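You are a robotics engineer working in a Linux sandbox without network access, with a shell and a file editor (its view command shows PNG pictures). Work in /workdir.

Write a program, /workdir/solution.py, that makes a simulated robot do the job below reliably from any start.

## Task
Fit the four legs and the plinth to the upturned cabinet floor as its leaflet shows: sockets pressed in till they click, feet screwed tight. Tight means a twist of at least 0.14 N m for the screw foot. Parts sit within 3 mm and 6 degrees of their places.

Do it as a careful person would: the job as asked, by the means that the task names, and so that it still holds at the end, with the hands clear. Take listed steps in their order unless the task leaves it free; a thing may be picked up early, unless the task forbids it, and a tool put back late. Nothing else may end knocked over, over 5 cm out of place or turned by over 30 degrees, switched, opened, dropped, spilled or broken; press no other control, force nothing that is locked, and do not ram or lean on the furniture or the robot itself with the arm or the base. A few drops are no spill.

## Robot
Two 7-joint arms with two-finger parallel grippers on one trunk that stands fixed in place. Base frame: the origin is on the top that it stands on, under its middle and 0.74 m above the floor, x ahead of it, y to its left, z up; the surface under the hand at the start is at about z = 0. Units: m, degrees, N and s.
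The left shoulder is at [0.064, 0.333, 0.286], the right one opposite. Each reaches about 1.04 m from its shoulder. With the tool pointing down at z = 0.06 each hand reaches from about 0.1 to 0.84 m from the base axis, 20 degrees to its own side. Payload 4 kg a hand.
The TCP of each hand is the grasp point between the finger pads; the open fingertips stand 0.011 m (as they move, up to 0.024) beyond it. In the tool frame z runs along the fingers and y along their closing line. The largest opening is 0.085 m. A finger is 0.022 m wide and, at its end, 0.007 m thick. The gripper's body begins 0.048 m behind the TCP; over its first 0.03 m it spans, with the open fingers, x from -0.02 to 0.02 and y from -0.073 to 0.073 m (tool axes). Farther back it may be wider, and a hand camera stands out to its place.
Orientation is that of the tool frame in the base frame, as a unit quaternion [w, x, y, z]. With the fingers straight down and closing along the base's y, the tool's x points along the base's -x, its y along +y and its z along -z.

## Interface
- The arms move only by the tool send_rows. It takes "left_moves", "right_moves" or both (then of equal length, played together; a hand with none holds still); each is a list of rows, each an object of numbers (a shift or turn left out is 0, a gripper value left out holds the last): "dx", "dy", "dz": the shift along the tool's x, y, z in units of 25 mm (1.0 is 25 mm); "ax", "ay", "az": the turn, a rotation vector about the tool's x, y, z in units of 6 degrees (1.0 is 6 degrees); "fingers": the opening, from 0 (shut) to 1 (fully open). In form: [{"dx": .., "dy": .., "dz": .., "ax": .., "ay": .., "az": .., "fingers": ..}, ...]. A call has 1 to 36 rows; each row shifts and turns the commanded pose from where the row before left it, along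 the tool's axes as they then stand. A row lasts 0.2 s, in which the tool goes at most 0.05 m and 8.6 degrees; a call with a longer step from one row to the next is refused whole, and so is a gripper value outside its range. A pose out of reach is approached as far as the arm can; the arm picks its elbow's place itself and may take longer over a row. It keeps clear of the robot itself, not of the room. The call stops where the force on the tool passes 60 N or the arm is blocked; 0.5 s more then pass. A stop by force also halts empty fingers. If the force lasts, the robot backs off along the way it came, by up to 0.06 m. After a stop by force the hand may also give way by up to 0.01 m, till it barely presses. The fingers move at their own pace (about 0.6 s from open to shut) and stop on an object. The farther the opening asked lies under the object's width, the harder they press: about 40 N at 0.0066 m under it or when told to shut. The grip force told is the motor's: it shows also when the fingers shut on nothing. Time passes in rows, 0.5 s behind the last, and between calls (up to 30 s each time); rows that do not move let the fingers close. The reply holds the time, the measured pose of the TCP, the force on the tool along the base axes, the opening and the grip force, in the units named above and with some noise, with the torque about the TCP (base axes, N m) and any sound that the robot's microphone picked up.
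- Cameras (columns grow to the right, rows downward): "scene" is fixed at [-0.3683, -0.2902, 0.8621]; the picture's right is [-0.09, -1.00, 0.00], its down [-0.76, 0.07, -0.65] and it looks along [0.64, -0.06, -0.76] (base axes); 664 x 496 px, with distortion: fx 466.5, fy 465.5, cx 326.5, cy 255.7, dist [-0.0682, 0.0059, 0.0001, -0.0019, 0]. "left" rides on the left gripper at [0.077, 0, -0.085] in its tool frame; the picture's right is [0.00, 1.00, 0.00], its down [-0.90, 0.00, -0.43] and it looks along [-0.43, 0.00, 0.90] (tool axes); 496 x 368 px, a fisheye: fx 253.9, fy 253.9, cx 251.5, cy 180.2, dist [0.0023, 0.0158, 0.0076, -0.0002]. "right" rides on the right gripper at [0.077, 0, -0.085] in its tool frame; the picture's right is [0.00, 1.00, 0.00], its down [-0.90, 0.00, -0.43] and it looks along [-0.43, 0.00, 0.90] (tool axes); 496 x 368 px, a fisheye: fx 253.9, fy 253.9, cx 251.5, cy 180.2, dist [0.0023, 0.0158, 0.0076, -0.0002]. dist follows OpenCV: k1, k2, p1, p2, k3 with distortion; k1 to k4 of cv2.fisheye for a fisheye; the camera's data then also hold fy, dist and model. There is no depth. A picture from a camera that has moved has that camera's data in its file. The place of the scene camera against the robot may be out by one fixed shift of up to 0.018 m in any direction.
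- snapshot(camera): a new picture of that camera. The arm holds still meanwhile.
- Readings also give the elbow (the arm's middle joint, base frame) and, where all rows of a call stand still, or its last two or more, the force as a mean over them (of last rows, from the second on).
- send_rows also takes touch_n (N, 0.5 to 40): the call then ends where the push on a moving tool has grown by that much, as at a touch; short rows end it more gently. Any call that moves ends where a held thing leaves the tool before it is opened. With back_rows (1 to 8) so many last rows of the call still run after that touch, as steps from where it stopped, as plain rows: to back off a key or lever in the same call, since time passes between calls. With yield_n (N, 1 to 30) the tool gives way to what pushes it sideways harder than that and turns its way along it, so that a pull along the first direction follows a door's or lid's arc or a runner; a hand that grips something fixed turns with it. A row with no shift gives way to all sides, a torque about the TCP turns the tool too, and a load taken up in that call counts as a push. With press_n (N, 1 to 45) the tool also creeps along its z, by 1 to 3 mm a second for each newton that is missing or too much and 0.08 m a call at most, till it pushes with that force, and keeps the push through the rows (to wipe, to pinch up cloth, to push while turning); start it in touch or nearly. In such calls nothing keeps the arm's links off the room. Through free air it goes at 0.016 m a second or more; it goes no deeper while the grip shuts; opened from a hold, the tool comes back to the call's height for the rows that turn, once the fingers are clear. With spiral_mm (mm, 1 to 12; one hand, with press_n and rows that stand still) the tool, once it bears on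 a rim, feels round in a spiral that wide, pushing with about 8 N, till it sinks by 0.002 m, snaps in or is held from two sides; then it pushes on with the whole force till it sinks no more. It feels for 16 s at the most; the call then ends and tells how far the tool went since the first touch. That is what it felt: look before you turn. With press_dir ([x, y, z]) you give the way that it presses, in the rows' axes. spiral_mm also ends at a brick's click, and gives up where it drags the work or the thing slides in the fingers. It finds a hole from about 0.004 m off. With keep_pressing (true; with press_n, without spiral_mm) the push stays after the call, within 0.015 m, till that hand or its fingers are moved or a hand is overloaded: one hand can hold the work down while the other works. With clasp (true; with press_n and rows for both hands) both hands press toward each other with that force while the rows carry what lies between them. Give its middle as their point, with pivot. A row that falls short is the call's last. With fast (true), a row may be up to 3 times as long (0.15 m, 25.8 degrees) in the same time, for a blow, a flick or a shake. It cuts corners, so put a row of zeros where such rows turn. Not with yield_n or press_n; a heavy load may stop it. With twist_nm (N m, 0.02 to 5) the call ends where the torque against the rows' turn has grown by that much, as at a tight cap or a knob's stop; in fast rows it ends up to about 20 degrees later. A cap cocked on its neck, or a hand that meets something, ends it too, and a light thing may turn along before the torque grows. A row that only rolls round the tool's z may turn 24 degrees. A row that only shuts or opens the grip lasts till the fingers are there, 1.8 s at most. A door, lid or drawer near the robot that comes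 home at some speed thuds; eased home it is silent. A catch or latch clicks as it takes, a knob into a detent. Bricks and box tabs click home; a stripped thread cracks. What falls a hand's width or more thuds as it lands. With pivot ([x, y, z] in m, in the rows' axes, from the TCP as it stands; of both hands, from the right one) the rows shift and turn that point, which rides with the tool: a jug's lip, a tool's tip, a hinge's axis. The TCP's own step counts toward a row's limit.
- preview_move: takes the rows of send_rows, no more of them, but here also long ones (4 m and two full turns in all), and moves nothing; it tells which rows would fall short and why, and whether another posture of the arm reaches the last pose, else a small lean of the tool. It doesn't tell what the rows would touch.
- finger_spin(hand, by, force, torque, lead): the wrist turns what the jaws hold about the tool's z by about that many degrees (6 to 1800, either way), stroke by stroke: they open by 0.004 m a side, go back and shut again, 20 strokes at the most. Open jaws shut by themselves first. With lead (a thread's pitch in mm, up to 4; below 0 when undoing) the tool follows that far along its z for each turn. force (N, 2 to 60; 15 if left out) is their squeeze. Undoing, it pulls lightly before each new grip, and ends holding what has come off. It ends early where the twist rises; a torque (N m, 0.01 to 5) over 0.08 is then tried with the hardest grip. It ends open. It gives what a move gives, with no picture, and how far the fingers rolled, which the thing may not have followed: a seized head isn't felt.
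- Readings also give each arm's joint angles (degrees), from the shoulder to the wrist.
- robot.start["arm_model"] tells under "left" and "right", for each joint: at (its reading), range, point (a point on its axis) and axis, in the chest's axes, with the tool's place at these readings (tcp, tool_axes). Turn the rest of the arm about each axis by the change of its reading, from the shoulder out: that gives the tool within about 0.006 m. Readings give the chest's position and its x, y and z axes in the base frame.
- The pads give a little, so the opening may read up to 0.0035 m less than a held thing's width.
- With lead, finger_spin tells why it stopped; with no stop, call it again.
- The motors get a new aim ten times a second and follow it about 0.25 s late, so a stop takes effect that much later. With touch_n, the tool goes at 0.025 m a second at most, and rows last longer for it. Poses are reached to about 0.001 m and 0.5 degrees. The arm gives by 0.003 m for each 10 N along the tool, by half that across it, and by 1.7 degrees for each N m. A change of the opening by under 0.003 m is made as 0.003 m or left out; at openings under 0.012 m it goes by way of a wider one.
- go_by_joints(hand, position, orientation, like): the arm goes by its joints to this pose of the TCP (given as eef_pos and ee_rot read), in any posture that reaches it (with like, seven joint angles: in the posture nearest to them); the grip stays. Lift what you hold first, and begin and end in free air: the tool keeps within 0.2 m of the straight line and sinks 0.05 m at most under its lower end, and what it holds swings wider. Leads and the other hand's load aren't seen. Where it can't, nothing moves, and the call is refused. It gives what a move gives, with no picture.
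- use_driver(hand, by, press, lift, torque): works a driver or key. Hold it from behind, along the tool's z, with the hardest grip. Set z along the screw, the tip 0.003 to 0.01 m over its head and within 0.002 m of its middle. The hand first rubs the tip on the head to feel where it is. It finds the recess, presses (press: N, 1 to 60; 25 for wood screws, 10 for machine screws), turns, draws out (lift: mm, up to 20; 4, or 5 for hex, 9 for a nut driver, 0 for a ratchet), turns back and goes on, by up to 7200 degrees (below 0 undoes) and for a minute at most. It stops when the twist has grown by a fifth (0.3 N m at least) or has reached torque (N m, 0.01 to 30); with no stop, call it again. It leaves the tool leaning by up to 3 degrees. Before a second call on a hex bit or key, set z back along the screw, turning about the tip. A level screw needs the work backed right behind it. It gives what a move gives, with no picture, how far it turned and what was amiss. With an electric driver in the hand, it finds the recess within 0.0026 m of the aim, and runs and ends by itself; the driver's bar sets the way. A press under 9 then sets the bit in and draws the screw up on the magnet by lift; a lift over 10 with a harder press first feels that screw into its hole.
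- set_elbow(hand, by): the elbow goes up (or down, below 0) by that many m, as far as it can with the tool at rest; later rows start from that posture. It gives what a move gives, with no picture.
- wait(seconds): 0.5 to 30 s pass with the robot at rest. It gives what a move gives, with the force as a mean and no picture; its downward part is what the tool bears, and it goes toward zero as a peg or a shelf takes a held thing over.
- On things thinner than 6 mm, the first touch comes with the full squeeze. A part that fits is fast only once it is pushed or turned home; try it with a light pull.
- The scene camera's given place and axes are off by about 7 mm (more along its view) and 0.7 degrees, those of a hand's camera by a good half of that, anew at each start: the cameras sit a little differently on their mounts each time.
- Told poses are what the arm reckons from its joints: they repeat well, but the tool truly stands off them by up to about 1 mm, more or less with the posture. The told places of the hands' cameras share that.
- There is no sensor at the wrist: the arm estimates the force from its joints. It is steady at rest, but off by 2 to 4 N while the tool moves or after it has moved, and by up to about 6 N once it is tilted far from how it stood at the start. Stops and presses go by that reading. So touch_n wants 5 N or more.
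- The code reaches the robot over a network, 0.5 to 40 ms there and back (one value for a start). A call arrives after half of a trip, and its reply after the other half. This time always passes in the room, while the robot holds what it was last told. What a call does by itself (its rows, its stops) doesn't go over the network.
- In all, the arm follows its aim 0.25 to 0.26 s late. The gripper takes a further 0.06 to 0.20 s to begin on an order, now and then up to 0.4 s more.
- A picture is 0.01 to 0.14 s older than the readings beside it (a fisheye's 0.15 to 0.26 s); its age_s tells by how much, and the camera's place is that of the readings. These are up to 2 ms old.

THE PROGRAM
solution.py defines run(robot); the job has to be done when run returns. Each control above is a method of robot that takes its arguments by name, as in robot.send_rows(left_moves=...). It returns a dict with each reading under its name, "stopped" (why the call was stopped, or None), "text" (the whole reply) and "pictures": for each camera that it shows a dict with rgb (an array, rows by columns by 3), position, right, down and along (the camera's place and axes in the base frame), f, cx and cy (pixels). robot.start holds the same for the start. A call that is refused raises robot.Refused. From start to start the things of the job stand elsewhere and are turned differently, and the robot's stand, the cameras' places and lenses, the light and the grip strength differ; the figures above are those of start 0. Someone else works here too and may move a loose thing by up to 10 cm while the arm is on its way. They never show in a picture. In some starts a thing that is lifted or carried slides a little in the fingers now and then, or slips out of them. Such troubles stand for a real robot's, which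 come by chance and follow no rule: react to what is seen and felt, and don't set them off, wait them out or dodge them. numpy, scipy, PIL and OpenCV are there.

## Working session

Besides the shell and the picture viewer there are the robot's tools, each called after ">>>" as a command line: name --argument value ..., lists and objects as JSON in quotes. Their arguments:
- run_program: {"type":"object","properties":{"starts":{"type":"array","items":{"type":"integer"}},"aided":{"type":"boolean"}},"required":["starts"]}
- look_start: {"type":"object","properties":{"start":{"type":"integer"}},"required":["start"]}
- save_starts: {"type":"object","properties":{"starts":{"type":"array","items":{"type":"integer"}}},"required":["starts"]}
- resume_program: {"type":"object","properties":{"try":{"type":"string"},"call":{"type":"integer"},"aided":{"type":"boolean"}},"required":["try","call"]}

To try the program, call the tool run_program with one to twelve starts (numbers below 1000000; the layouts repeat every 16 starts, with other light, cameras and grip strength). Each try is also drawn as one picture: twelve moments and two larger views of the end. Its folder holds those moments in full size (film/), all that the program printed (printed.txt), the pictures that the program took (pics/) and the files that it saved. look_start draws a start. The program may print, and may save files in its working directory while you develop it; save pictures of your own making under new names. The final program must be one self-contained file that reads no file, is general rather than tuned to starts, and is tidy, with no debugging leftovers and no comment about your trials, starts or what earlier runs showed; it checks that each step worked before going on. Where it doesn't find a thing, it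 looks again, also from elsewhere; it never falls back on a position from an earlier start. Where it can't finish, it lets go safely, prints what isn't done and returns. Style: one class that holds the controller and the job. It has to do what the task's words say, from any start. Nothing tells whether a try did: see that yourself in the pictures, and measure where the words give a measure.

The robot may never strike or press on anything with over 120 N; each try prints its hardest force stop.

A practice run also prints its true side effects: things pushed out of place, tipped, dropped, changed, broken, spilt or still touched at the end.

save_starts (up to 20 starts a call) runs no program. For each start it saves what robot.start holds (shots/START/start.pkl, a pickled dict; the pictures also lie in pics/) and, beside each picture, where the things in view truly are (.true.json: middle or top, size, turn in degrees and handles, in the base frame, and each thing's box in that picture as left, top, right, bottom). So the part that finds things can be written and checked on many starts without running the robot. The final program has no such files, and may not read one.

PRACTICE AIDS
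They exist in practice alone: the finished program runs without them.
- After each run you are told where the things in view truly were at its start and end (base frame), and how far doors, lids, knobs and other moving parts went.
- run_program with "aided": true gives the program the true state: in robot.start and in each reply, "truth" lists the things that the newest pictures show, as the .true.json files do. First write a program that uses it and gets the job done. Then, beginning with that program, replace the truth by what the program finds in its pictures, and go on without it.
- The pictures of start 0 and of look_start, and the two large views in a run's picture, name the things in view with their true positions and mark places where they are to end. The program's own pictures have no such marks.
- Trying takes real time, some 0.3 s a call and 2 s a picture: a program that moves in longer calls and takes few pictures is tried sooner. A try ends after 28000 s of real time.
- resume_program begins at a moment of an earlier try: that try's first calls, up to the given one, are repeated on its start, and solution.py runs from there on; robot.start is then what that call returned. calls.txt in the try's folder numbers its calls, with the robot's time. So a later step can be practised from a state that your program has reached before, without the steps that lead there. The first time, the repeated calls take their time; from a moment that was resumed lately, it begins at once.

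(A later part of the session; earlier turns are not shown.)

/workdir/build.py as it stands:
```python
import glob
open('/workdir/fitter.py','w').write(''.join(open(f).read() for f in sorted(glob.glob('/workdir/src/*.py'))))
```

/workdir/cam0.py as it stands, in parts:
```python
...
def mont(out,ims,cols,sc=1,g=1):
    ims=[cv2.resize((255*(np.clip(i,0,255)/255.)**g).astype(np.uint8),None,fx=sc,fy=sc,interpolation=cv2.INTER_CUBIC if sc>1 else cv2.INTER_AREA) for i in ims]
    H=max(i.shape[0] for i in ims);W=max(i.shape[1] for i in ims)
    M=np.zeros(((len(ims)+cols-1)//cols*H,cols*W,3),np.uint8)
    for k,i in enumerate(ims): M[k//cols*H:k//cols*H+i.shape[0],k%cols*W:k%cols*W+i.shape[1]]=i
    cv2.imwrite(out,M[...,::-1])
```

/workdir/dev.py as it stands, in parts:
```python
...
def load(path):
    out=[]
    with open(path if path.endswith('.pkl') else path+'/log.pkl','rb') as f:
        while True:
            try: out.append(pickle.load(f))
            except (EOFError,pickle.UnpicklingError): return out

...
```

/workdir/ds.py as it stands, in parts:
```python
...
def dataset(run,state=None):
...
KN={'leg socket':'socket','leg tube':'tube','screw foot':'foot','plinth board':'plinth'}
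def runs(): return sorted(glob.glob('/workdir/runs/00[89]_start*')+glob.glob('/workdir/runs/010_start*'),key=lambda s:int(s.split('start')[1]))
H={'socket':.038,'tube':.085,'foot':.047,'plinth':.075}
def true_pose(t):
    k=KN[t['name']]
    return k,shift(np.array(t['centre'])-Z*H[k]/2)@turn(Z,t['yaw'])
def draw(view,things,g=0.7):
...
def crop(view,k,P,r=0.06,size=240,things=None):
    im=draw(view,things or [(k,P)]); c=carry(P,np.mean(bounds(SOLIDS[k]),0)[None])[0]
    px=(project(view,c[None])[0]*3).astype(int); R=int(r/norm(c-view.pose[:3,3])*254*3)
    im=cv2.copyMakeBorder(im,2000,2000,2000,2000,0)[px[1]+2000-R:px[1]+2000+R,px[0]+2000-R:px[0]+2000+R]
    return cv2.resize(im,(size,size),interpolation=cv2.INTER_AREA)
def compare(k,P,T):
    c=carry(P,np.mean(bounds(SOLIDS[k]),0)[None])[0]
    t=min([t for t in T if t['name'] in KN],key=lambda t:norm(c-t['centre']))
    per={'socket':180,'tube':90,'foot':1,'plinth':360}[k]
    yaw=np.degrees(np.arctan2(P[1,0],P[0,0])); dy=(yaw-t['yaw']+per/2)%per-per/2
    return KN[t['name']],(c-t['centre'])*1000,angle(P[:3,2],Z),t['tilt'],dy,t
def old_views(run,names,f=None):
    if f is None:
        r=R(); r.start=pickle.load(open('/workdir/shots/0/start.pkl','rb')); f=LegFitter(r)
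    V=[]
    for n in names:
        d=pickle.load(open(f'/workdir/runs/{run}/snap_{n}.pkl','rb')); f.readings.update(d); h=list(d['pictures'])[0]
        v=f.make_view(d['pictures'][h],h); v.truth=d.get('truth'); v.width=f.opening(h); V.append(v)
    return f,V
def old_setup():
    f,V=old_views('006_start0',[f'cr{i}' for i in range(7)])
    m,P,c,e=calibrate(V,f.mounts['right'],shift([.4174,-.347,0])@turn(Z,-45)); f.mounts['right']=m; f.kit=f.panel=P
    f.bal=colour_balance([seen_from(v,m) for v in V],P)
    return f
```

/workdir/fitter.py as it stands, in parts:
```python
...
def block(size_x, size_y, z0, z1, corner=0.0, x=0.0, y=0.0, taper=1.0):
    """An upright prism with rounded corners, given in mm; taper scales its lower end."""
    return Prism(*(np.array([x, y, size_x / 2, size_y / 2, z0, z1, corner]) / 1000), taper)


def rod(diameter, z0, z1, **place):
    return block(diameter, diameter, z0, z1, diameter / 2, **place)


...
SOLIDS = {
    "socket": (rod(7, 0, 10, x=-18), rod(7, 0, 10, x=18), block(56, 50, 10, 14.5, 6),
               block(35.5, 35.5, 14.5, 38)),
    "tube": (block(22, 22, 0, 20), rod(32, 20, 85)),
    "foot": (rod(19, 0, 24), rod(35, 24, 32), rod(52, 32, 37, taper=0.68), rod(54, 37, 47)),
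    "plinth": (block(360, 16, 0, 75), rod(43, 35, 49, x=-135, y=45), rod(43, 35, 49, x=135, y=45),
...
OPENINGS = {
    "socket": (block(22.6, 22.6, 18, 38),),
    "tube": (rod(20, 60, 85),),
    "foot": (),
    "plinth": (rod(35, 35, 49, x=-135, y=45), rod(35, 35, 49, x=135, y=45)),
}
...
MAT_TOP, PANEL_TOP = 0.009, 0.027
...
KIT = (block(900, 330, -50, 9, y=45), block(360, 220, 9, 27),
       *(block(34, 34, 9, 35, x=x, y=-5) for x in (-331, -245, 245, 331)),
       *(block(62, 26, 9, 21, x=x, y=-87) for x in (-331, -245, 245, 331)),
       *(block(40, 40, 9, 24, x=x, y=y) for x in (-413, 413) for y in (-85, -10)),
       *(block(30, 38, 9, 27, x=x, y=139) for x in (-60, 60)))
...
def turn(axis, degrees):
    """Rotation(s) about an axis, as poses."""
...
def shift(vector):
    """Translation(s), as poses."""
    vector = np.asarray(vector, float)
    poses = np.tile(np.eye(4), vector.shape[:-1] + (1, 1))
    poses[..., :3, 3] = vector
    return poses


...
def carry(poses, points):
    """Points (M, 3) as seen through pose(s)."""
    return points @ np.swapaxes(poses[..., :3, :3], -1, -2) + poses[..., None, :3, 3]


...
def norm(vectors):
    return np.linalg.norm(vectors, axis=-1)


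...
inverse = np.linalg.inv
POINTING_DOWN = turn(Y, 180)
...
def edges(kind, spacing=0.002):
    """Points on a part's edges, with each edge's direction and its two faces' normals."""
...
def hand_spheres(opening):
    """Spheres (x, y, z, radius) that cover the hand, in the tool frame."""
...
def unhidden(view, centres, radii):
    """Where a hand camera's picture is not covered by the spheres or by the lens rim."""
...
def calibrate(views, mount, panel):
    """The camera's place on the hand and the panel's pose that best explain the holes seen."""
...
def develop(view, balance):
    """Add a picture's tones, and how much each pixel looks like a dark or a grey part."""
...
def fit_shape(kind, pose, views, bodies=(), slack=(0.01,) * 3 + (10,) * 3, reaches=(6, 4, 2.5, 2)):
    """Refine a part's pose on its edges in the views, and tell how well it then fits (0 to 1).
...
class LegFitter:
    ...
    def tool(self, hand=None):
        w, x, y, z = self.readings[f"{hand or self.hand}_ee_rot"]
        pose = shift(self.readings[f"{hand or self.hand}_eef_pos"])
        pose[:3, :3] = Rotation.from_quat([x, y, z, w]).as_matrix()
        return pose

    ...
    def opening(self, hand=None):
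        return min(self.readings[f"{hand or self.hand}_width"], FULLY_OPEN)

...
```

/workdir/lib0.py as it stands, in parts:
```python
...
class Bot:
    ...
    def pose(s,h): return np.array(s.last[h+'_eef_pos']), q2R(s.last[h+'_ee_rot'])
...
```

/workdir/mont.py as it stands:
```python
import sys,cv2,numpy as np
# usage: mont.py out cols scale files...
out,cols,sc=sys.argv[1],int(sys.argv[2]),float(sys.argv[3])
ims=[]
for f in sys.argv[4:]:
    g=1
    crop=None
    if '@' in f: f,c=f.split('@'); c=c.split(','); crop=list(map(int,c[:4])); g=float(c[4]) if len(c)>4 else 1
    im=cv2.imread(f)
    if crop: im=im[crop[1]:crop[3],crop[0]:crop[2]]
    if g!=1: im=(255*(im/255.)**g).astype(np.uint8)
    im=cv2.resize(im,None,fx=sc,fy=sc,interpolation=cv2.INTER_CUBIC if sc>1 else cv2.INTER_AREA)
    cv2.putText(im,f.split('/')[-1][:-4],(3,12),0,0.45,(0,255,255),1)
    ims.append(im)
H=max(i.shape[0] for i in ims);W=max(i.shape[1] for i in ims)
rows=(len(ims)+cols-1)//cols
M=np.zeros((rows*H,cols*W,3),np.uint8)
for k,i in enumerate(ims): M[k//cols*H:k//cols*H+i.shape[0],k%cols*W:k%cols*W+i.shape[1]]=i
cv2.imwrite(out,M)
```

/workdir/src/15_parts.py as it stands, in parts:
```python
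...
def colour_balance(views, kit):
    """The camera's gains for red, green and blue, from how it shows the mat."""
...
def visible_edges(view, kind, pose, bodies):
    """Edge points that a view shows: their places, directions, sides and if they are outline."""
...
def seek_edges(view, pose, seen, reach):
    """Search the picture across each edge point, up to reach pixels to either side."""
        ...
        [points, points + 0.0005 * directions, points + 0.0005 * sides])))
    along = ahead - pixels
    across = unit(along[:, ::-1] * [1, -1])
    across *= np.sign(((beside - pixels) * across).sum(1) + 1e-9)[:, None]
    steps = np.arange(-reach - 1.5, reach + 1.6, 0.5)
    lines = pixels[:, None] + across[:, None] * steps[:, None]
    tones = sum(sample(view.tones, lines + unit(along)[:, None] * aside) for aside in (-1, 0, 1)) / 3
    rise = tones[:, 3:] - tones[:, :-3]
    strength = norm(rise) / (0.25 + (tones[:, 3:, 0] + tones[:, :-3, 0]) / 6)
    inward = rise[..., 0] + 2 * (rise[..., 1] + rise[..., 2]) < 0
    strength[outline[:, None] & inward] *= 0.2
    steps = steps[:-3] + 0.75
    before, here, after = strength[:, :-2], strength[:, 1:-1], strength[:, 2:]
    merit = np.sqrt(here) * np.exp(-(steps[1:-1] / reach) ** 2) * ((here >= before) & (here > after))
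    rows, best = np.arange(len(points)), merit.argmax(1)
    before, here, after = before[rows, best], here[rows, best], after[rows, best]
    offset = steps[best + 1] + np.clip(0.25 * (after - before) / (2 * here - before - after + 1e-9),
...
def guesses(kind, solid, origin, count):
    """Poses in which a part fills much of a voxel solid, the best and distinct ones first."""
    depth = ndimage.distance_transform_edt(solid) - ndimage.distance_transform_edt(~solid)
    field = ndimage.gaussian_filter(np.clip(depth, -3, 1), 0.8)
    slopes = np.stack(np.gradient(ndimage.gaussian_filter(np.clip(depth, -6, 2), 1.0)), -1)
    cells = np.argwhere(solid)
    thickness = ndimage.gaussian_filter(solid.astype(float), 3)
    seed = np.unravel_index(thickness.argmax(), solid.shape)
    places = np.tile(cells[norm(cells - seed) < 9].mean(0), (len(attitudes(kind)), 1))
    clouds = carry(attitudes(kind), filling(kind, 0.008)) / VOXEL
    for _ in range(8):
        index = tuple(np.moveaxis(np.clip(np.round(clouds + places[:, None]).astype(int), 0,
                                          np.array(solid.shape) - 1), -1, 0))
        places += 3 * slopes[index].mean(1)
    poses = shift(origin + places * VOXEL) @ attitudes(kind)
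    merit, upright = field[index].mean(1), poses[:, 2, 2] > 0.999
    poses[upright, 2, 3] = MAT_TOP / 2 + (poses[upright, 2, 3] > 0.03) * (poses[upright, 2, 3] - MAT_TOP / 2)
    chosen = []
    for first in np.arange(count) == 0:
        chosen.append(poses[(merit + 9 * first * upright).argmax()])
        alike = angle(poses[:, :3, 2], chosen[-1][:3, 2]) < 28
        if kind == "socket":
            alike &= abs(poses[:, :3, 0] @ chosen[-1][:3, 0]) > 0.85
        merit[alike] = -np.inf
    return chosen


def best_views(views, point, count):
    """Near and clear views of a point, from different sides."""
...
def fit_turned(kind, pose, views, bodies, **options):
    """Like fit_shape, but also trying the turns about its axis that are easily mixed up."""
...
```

View /workdir/v/a.png

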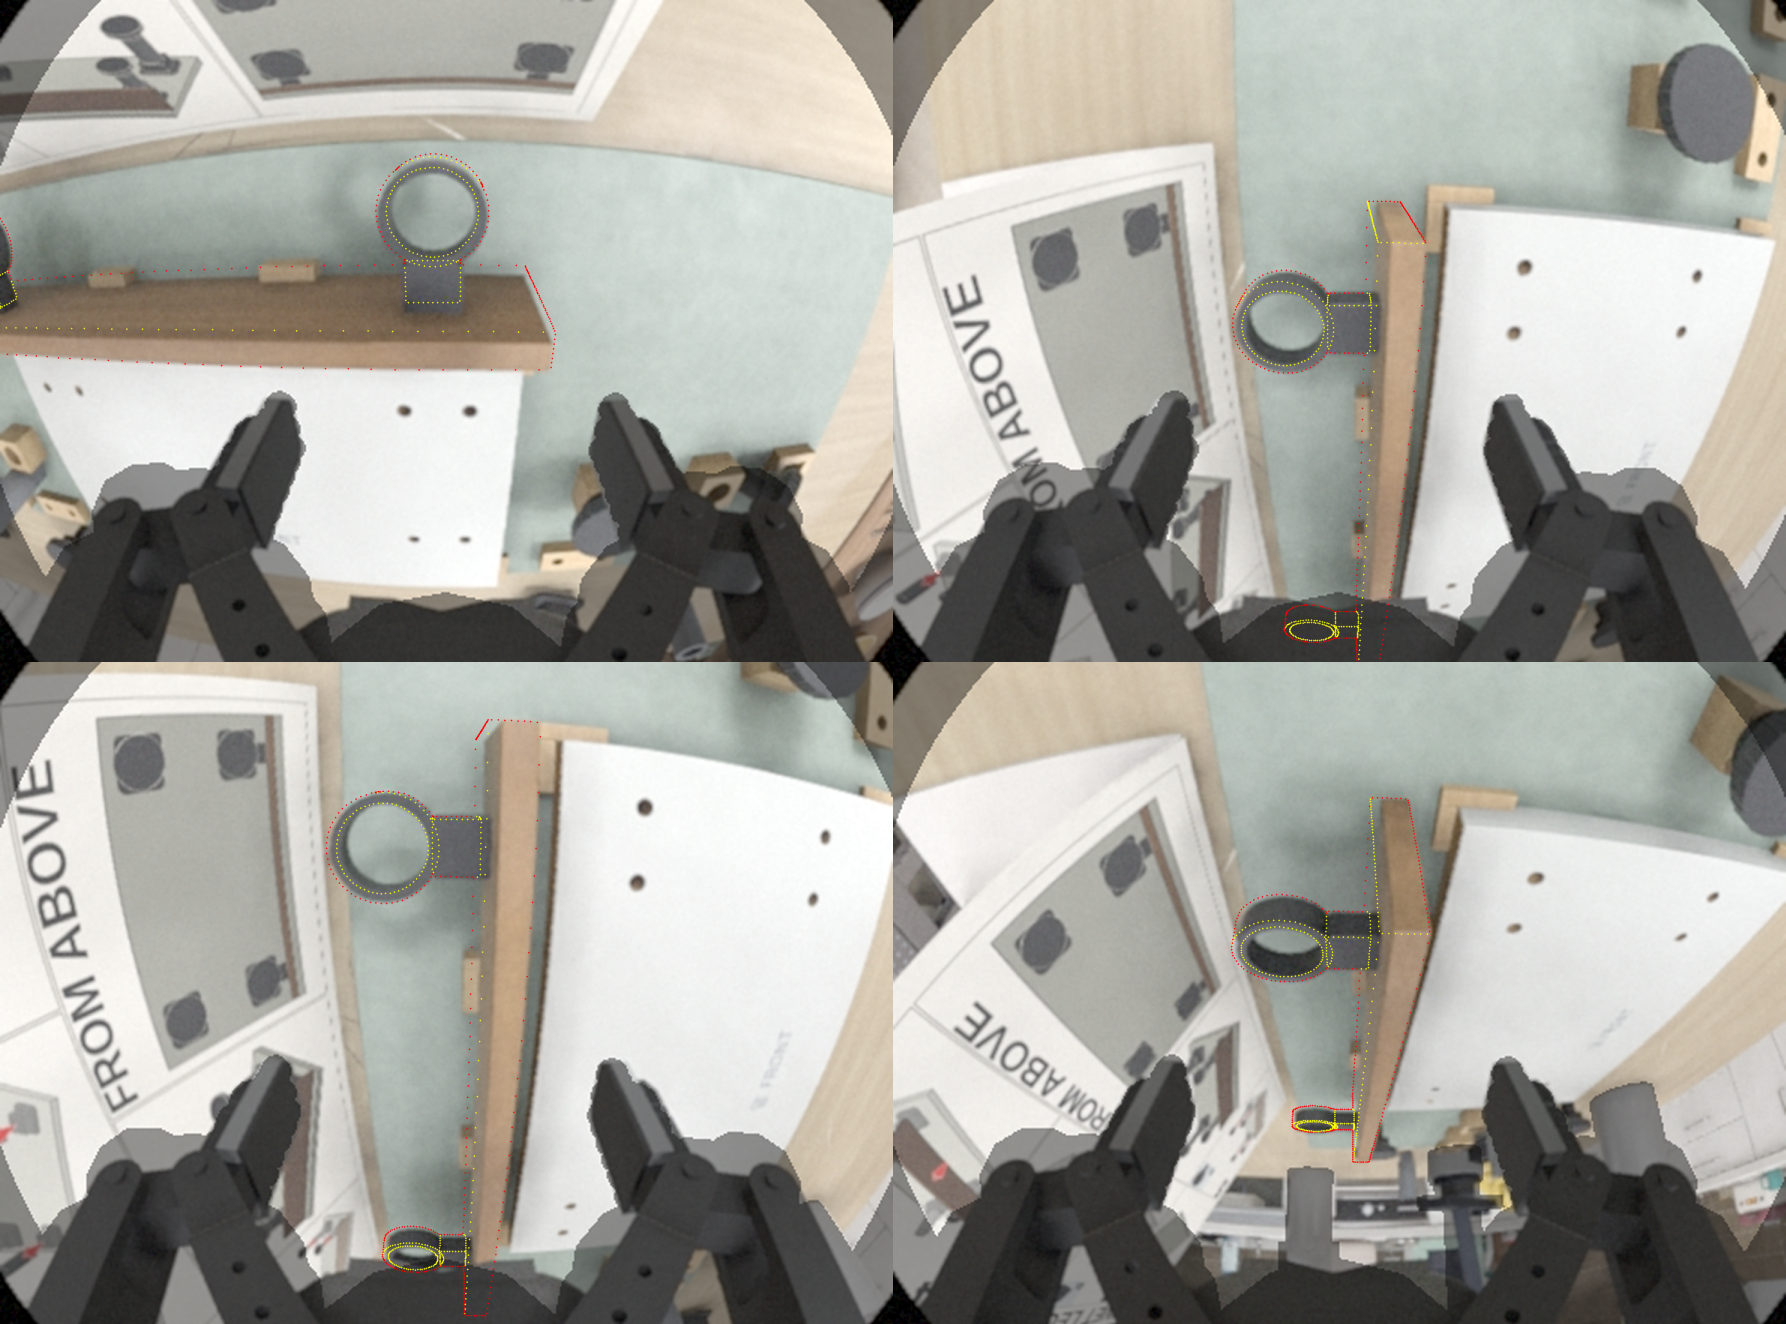

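```bash
cd /workdir && cat > t6.py <<'E'
from ds import *
from cam0 import mont
f=old_setup()
ims=[]
for run,names,kind in (('006_start0',['s0','s45','s90'],'socket'),('006_start0',['u0','u45','u90'],'tube'),('006_start0',['f0','f45','f90'],'foot'),('005_start0',['a%d'%i for i in range(8)],'socket'),('005_start0',['b%d'%i for i in range(9)],'tube'),('005_start0',['c%d'%i for i in range(7)],'foot')):
    _,V=old_views(run,names,f)
    for n,v in zip(names,V):
        develop(v,f.bal)
        ts=[t for t in v.truth if KN.get(t['name'])==kind]
        if not ts: print(n,'none'); continue
        t=min(ts,key=lambda t:norm(v.tool[:3,3]-t['centre'])); k,P=true_pose(t)
        P2,q=fit_shape(k,P,[v],[],slack=(.003,)*3+(3,)*3)
        e=compare(k,P2,[t]); print(n,'w %.3f d %.3f'%(v.width,norm(v.pose[:3,3]-t['centre'])),'q %.2f'%q,(e[1]@v.tool[:3,:3]).round(1),np.round(e[2:5],1))
        ims.append(crop(v,k,P2,0.055,250))
mont('v/a.png',ims,7,1)
E
python3 t6.py
```

```text
s0 w 0.085 d 0.160 q 0.07 [1.7 1.5 1. ] [ 1.6 90.   1.4]
s45 w 0.085 d 0.159 q 0.11 [ 1.3 -0.6 -0.2] [ 1.6 90.   0.3]
s90 w 0.085 d 0.160 q 0.10 [1.7 0.6 2. ] [ 7.1 90.   4.7]
u0 w 0.085 d 0.159 q 0.11 [ 1.1 -0.   2.2] [ 0.8 90.  -0.1]
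u45 w 0.085 d 0.160 q 0.09 [-0.3  0.3  1.5] [ 0.3 90.   0. ]
u90 w 0.085 d 0.159 q 0.18 [ 0.6 -0.4  0.3] [ 0.4 90.   0. ]
f0 w 0.085 d 0.159 q 0.04 [ 0.9  2.3 -0.5] [ 0.7 90.  -0.1]
f45 w 0.085 d 0.159 q 0.03 [-0.2  0.7 -0.9] [ 0.2 90.   0. ]
f90 w 0.085 d 0.160 q 0.07 [ 1.   1.  -0.9] [ 0.4 90.  -0.1]
a0 w 0.085 d 0.153 q 0.71 [-1.3 -0.3  1.5] [1.9 0.  0.1]
a1 w 0.085 d 0.153 q 0.70 [-1.6 -0.4  1.8] [1.9 0.  0.1]
a2 w 0.036 d 0.138 q 0.69 [-1.2 -0.2  2.5] [2.8 0.  0.6]
a3 w 0.036 d 0.138 q 0.71 [-2.1  0.6  2.5] [ 2.4  0.  -0.2]
a4 w 0.036 d 0.137 q 0.71 [-2.3  0.4  3. ] [ 2.5  1.  -0.4]
a5 w 0.036 d 0.138 q 0.65 [-1.5 -0.   1.8] [2.3 1.  0.4]
a6 w 0.036 d 0.138 q 0.63 [-1.   0.2  2. ] [2.  1.  0.9]
a7 w 0.085 d 0.157 q 0.75 [-2.   0.1  2.8] [ 1.6  0.  -0.1]
b0 w 0.085 d 0.258 q 0.83 [-0.7 -0.8  1.5] [ 0.2  0.  -0.6]
b1 w 0.085 d 0.193 q 0.82 [-0.9 -0.5  1.3] [ 0.4  0.  -0.3]
b2 w 0.060 d 0.148 q 0.83 [-1.2 -0.4  0.9] [0.4 0.  0.4]
b3 w 0.030 d 0.148 q 0.77 [-1.3 -0.2  1.2] [0.4 0.  0.3]
b4 w 0.030 d 0.149 q 0.84 [-0.2 -0.1  0.7] [ 0.5  0.  -0. ]
b5 w 0.030 d 0.149 q 0.85 [-1.2  0.7  0.3] [0.5 0.  0.1]
b6 w 0.030 d 0.148 q 0.73 [-0.4 -0.1  1. ] [ 0.3  0.  -0.3]
b7 w 0.030 d 0.148 q 0.49 [-0.3 -0.1  0.4] [0.2 0.  0.5]
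b8 w 0.085 d 0.222 q 0.61 [0.2 0.4 1.4] [0.3 0.  0. ]
c0 w 0.085 d 0.265 q 0.89 [-1.   0.8  3.2] [2.9 0.  0.1]
c1 w 0.085 d 0.173 q 0.82 [-0.   0.6  1.1] [ 0.2  0.  -0.1]
c2 w 0.085 d 0.140 q 0.67 [0.2 0.5 0.6] [0.3 0.  0.5]
c3 w 0.053 d 0.140 q 0.67 [-1.3  0.4  2.1] [1.8 0.  0.1]
c4 w 0.053 d 0.141 q 0.70 [-1.4  0.1  1.4] [1.2 0.  0.4]
c5 w 0.053 d 0.140 q 0.74 [-1.2  0.3  1.6] [ 0.3  0.  -0.2]
c6 w 0.053 d 0.140 q 0.74 [-1.3  0.4  1.4] [ 0.4  0.  -0.1]
```

View /workdir/v/a.png

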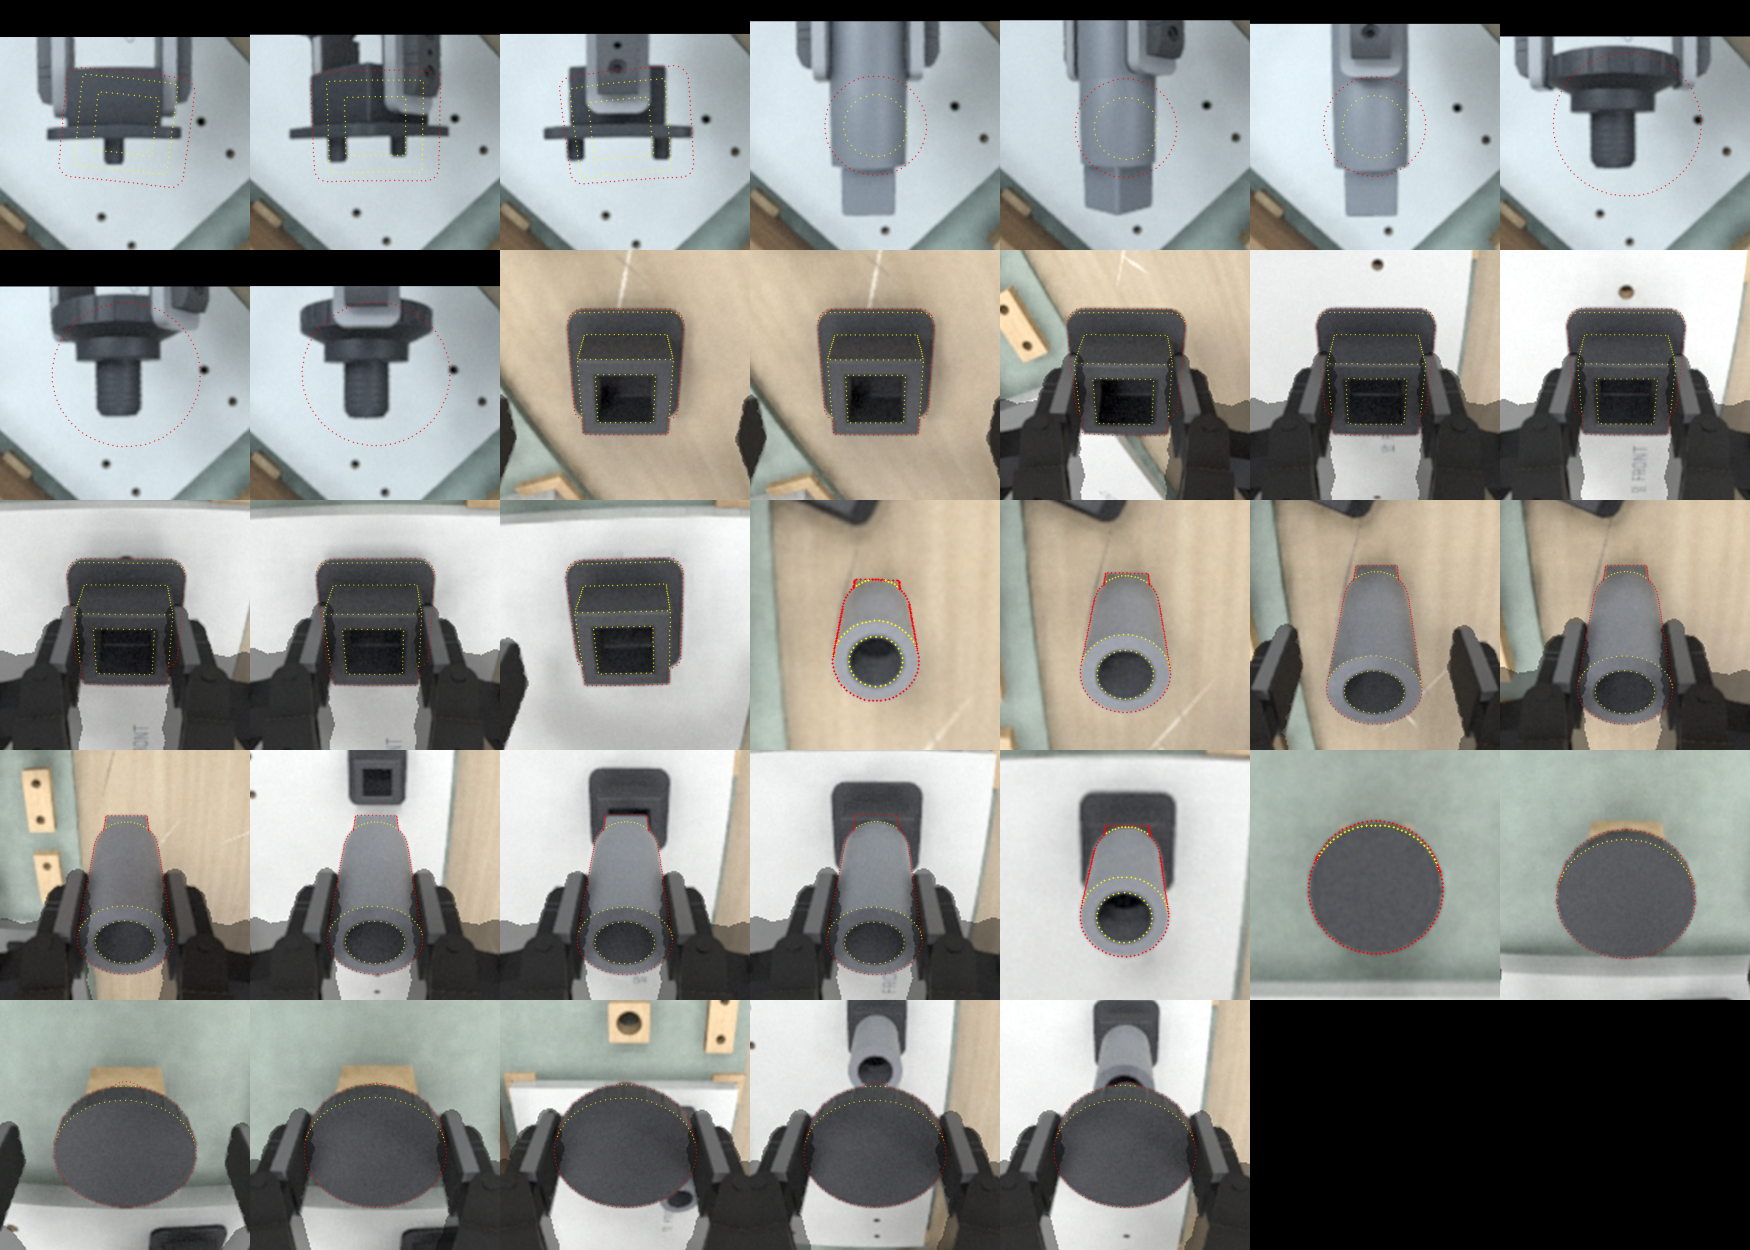

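```bash
cd /workdir && python3 - <<'E'
s=open('/workdir/src/15_parts.py').read()
s=s.replace("strength = norm(rise) / (0.25 + (tones[:, 3:, 0] + tones[:, :-3, 0]) / 6)","strength = norm(rise) / (0.25 + tones[..., :1].mean(1) / 3)")
s=s.replace('''    poses[upright, 2, 3] = MAT_TOP / 2 + (poses[upright, 2, 3] > 0.03) * (poses[upright, 2, 3] - MAT_TOP / 2)
''','''    poses[upright & (poses[:, 2, 3] < 0.025), 2, 3] = MAT_TOP / 2
''')
open('/workdir/src/15_parts.py','w').write(s)
E
python3 build.py; cat > t7.py <<'E'
from ds import *
import sys
from cam0 import mont
kind=sys.argv[1]
def setp(p):
    if kind=='socket':
        SOLIDS[kind]=(rod(p['peg'],0,p['z1'],x=-18),rod(p['peg'],0,p['z1'],x=18),block(p['L'],p['W'],p['z1'],p['z2'],p['r']),block(p['c'],p['c'],p['z2'],p['h'])); OPENINGS[kind]=(block(p['o'],p['o'],18,p['h']),)
    if kind=='tube':
        SOLIDS[kind]=(block(p['s'],p['s'],0,p['z1']),rod(p['d'],p['z1'],p['h'])); OPENINGS[kind]=(rod(p['o'],60,p['h']),)
    if kind=='foot':
        SOLIDS[kind]=(rod(p['s'],0,p['z1']),rod(p['c'],p['z1'],p['z2']),rod(p['k'],p['z2'],p['z3'],taper=p['c']/p['k']),rod(p['d'],p['z3'],p['h']))
    if kind=='plinth':
        t=p['t']; a=p['y']-p['od']/2+2
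        SOLIDS[kind]=(block(p['L'],t,0,p['h']),*(rod(p['od'],p['z1'],p['z2'],x=x,y=p['y']) for x in(-135,135)),*(block(p['w'],a-t/2,p['z1'],p['z2'],x=x,y=(a+t/2)/2) for x in(-135,135))); OPENINGS[kind]=tuple(rod(p['id'],p['z1'],p['z2'],x=x,y=p['y']) for x in(-135,135))
    edges.cache_clear()
P0={'socket':dict(peg=7,z1=10,z2=14.5,L=56,W=50,r=6,c=35.5,h=38,o=22.6),'tube':dict(s=22,z1=20,d=32,h=85,o=20),
 'foot':dict(s=19,z1=24,c=35,z2=32,k=52,z3=37,d=54,h=47),'plinth':dict(L=360,t=12,h=75,y=47,od=42,id=35,z1=35,z2=49,w=22)}[kind]
f=old_setup(); sets=[]; setp(P0)
if kind=='plinth':
    _,V=old_views('006_start0',['p0','p1','p2','p3'],f); V=[develop(v,f.bal) for v in V]
    sets.append([V,f.kit@shift([0,.137,.009]),[]])
else:
    _,V=old_views('006_start0',[{'socket':'s','tube':'u','foot':'f'}[kind]+a for a in('0','45','90')],f)
    for v,n in zip(V,('0','45','90')):
        develop(v,f.bal); d=pickle.load(open('runs/006_start0/snap_'+{'socket':'s','tube':'u','foot':'f'}[kind]+n+'.pkl','rb')); f.readings.update(d)
        t=min([t for t in v.truth if KN.get(t['name'])==kind],key=lambda t:norm(f.tool('right')[:3,3]-t['centre']))
        T=f.tool('right')@POINTING_DOWN; T[:3,3]=t['centre']; T=T@shift(-Z*H[kind]/2)
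        sp=hand_spheres(f.opening('right')); v.free=v.free&unhidden(v,carry(f.tool('right'),sp[:,:3]),sp[:,3]+.001)
        P,q=fit_turned(kind,T,[v],[],reaches=(10,6,4,2)); print(n,v.hand,q); sets.append([[v],P,[]])
    for run in runs():
        g,V,T=dataset(run)
        if run.endswith('t2'): g.kit=g.kit@shift([0,-.025,0])
        b=colour_balance(V,g.kit)
        for v in V: develop(v,b)
        for t in T:
            if KN.get(t['name'])==kind and t['tilt']<2 and t['centre'][0]>.4 and len(sets)<17:
                k,P=true_pose(t); sets.append([best_views(V,P[:3,3]+.02*Z,5),P,[(g.kit,KIT)]])
def score(p,keep=False):
    setp(p); out=[]
    for s in sets:
        P,q=fit_shape(kind,s[1],s[0],s[2],reaches=(4,2.5,2) if keep else (2,))
        if keep: s[1]=P
        ms=[seek_edges(v,P,visible_edges(v,kind,P,s[2]),2) for v in s[0]]; num=den=0
        for m in ms:
            w=m.across*m.weight[:,None]; sl=np.linalg.solve(w.T@m.across+4*np.eye(2),w.T@m.offset)
            num+=(m.weight*np.exp(-((m.offset-m.across@sl)/.7)**2)).sum(); den+=m.weight.sum()
        out.append(num/den)
    return np.mean(out)
p=dict(P0)
for st in (.7,.5,.3):
    base=score(p,True); base=score(p)
    for k in p:
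        a,b=score({**p,k:p[k]-st}),score({**p,k:p[k]+st}); c=2*base-a-b
        d=np.clip(st*(b-a)/(2*c),-1.5*st,1.5*st) if c>0 else st*np.sign(b-a)
        n=score({**p,k:p[k]+d})
        if n>base: p[k]=round(float(p[k]+d),2); base=n
    print(kind,round(base,3),p,flush=True)
setp(p)
if kind!='plinth': mont(f'v/{kind}.png',[crop(s[0][0],kind,s[1],.05,500) for s in sets[:3]],3,1)
else: mont(f'v/{kind}.png',[draw(v,[(kind,sets[0][1])],.55) for v in sets[0][0]],2,.6); print((inverse(f.kit)@sets[0][1])[:3,3])
E
export OMP_NUM_THREADS=1; (python3 t7.py socket; python3 t7.py plinth) > v/o1 2>&1 & (python3 t7.py tube; python3 t7.py foot) > v/o2 2>&1; wait; cat v/o1 v/o2; python3 mont.py v/a.png 1 1 v/socket.png v/tube.png v/foot.png
```

```text
0 left 0.3165426025978932
45 left 0.29648589261584807
90 left 0.3214401465320516
socket 0.811 {'peg': 7.54, 'z1': 11.05, 'z2': 13.45, 'L': 55.65, 'W': 49.74, 'r': 7.05, 'c': 35.19, 'h': 37.74, 'o': 23.0}
socket 0.824 {'peg': 6.94, 'z1': 11.05, 'z2': 13.45, 'L': 55.82, 'W': 49.74, 'r': 7.55, 'c': 35.19, 'h': 37.74, 'o': 23.0}
socket 0.831 {'peg': 6.96, 'z1': 11.17, 'z2': 13.45, 'L': 55.82, 'W': 49.87, 'r': 8.0, 'c': 35.21, 'h': 37.85, 'o': 23.0}
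plinth 0.601 {'L': 360.37, 't': 13.05, 'h': 75.7, 'y': 47, 'od': 41.64, 'id': 34.3, 'z1': 35.24, 'z2': 48.9, 'w': 22.7}
plinth 0.713 {'L': 359.62, 't': 13.8, 'h': 75.2, 'y': 46.91, 'od': 41.64, 'id': 33.8, 'z1': 35.43, 'z2': 48.9, 'w': 23.2}
plinth 0.736 {'L': 359.17, 't': 13.8, 'h': 75.2, 'y': 46.89, 'od': 41.64, 'id': 33.35, 'z1': 35.61, 'z2': 48.9, 'w': 23.49}
[1.05669436e-05 1.35828728e-01 9.79701548e-03]
0 left 0.34946825046902724
45 left 0.8170747721450242
90 left 0.89104309807735
tube 0.828 {'s': 21.56, 'z1': 20.76, 'd': 31.64, 'h': 85, 'o': 20}
tube 0.828 {'s': 21.56, 'z1': 20.59, 'd': 31.64, 'h': 84.82, 'o': 19.95}
tube 0.833 {'s': 21.47, 'z1': 20.53, 'd': 31.64, 'h': 84.82, 'o': 19.95}
0 left 0.20766118863138097
45 left 0.25579159219056796
90 left 0.4413739107902651
foot 0.775 {'s': 19.7, 'z1': 24.29, 'c': 34.68, 'z2': 32.7, 'k': 52.7, 'z3': 38.05, 'd': 54, 'h': 46.99}
foot 0.791 {'s': 19.7, 'z1': 24.29, 'c': 34.64, 'z2': 32.7, 'k': 52.7, 'z3': 37.42, 'd': 53.88, 'h': 46.99}
foot 0.793 {'s': 19.7, 'z1': 24.59, 'c': 34.64, 'z2': 32.7, 'k': 52.66, 'z3': 37.42, 'd': 53.88, 'h': 46.99}
```

View /workdir/v/a.png

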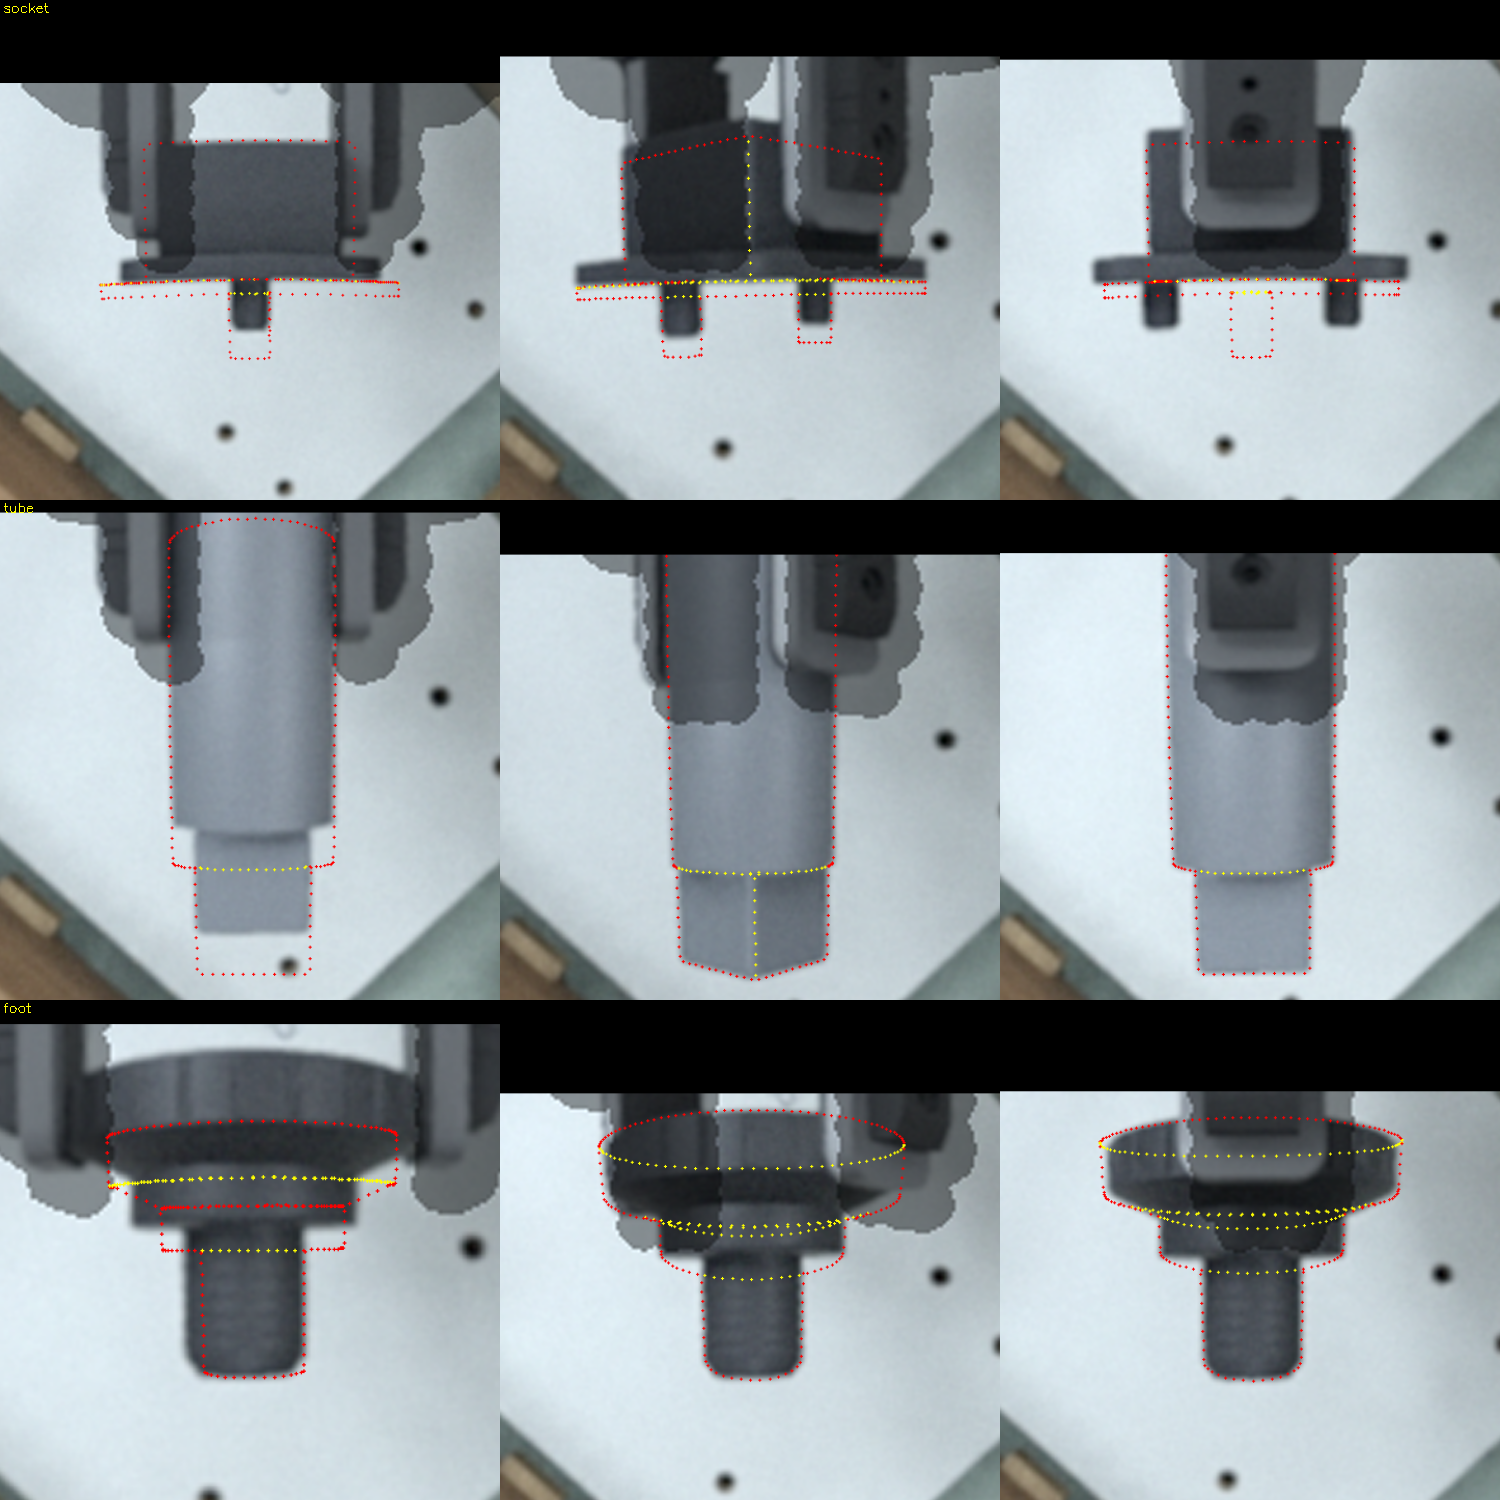

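```bash
cd /workdir && python3 - <<'E'
s=open('/workdir/ds.py').read()
s=s.replace("    f.bal=colour","    _,W=old_views('006_start0',[f'cl{i}' for i in range(6)],f); f.mounts['left']=calibrate(W,f.mounts['left'],P)[0]\n    f.bal=colour")
open('/workdir/ds.py','w').write(s)
s=open('/workdir/t7.py').read()
s=s.replace("P,q=fit_turned(kind,T,[v],[],reaches=(10,6,4,2));","P,q=max([fit_shape(kind,T@turn(Z,a)@shift(Z*dz),[v],[],slack=(.003,)*3+(1,1,3),reaches=(8,6,4,2)) for a in (0,90) for dz in (-.004,0,.004)],key=lambda r:r[1]);")
s=s.replace("L=56,W=50,r=6,c=35.5,h=38,o=22.6","L=56,W=50,r=7.9,c=35.2,h=38,o=23").replace("L=360,t=12,h=75,y=47,od=42,id=35,z1=35,z2=49,w=22","L=360,t=14,h=75,y=47,od=41.6,id=33.4,z1=35.6,z2=49,w=23.5")
open('/workdir/t7.py','w').write(s)
E
export OMP_NUM_THREADS=1; (python3 t7.py socket; python3 t7.py plinth) > v/o1 2>&1 & (python3 t7.py tube; python3 t7.py foot) > v/o2 2>&1; wait; cat v/o1 v/o2; python3 mont.py v/a.png 1 0.8 v/socket.png v/tube.png v/foot.png
```

```text
0 left 0.8618344917466916
45 left 0.8215608907931998
90 left 0.8063020277694253
socket 0.805 {'peg': 7.31, 'z1': 10, 'z2': 14.5, 'L': 55.24, 'W': 49.55, 'r': 7.9, 'c': 35.2, 'h': 37.29, 'o': 23}
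socket 0.809 {'peg': 7.31, 'z1': 9.9, 'z2': 14.53, 'L': 55.36, 'W': 49.45, 'r': 8.65, 'c': 35.2, 'h': 37.16, 'o': 23.01}
socket 0.812 {'peg': 7.31, 'z1': 9.9, 'z2': 14.56, 'L': 55.55, 'W': 49.58, 'r': 8.51, 'c': 35.22, 'h': 37.16, 'o': 23.01}
plinth 0.749 {'L': 359.19, 't': 14.11, 'h': 75, 'y': 47.04, 'od': 41.71, 'id': 33.31, 'z1': 35.84, 'z2': 49.08, 'w': 23.51}
plinth 0.752 {'L': 359.19, 't': 14.11, 'h': 75, 'y': 47.05, 'od': 41.75, 'id': 33.31, 'z1': 35.84, 'z2': 49.08, 'w': 23.53}
plinth 0.753 {'L': 359.19, 't': 14.13, 'h': 74.95, 'y': 47.06, 'od': 41.75, 'id': 33.31, 'z1': 35.95, 'z2': 49.08, 'w': 23.54}
[6.45517875e-05 1.35667235e-01 9.54045106e-03]
0 left 0.8612926349722181
45 left 0.8518178565137887
90 left 0.8983616096008237
tube 0.83 {'s': 21.44, 'z1': 20.72, 'd': 31.63, 'h': 85, 'o': 19.95}
tube 0.832 {'s': 21.44, 'z1': 20.5, 'd': 31.61, 'h': 85, 'o': 19.95}
tube 0.832 {'s': 21.45, 'z1': 20.5, 'd': 31.61, 'h': 84.94, 'o': 19.95}
0 left 0.7681274496227797
45 left 0.7589746146421215
90 left 0.7032455635702696
foot 0.81 {'s': 19.12, 'z1': 25.05, 'c': 36.05, 'z2': 32.29, 'k': 52, 'z3': 37.32, 'd': 53.84, 'h': 47.08}
foot 0.814 {'s': 19.21, 'z1': 25.05, 'c': 35.79, 'z2': 32.29, 'k': 51.5, 'z3': 37.32, 'd': 53.81, 'h': 47.08}
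foot 0.814 {'s': 19.21, 'z1': 25.05, 'c': 35.75, 'z2': 32.29, 'k': 51.5, 'z3': 37.22, 'd': 53.81, 'h': 47.08}
```

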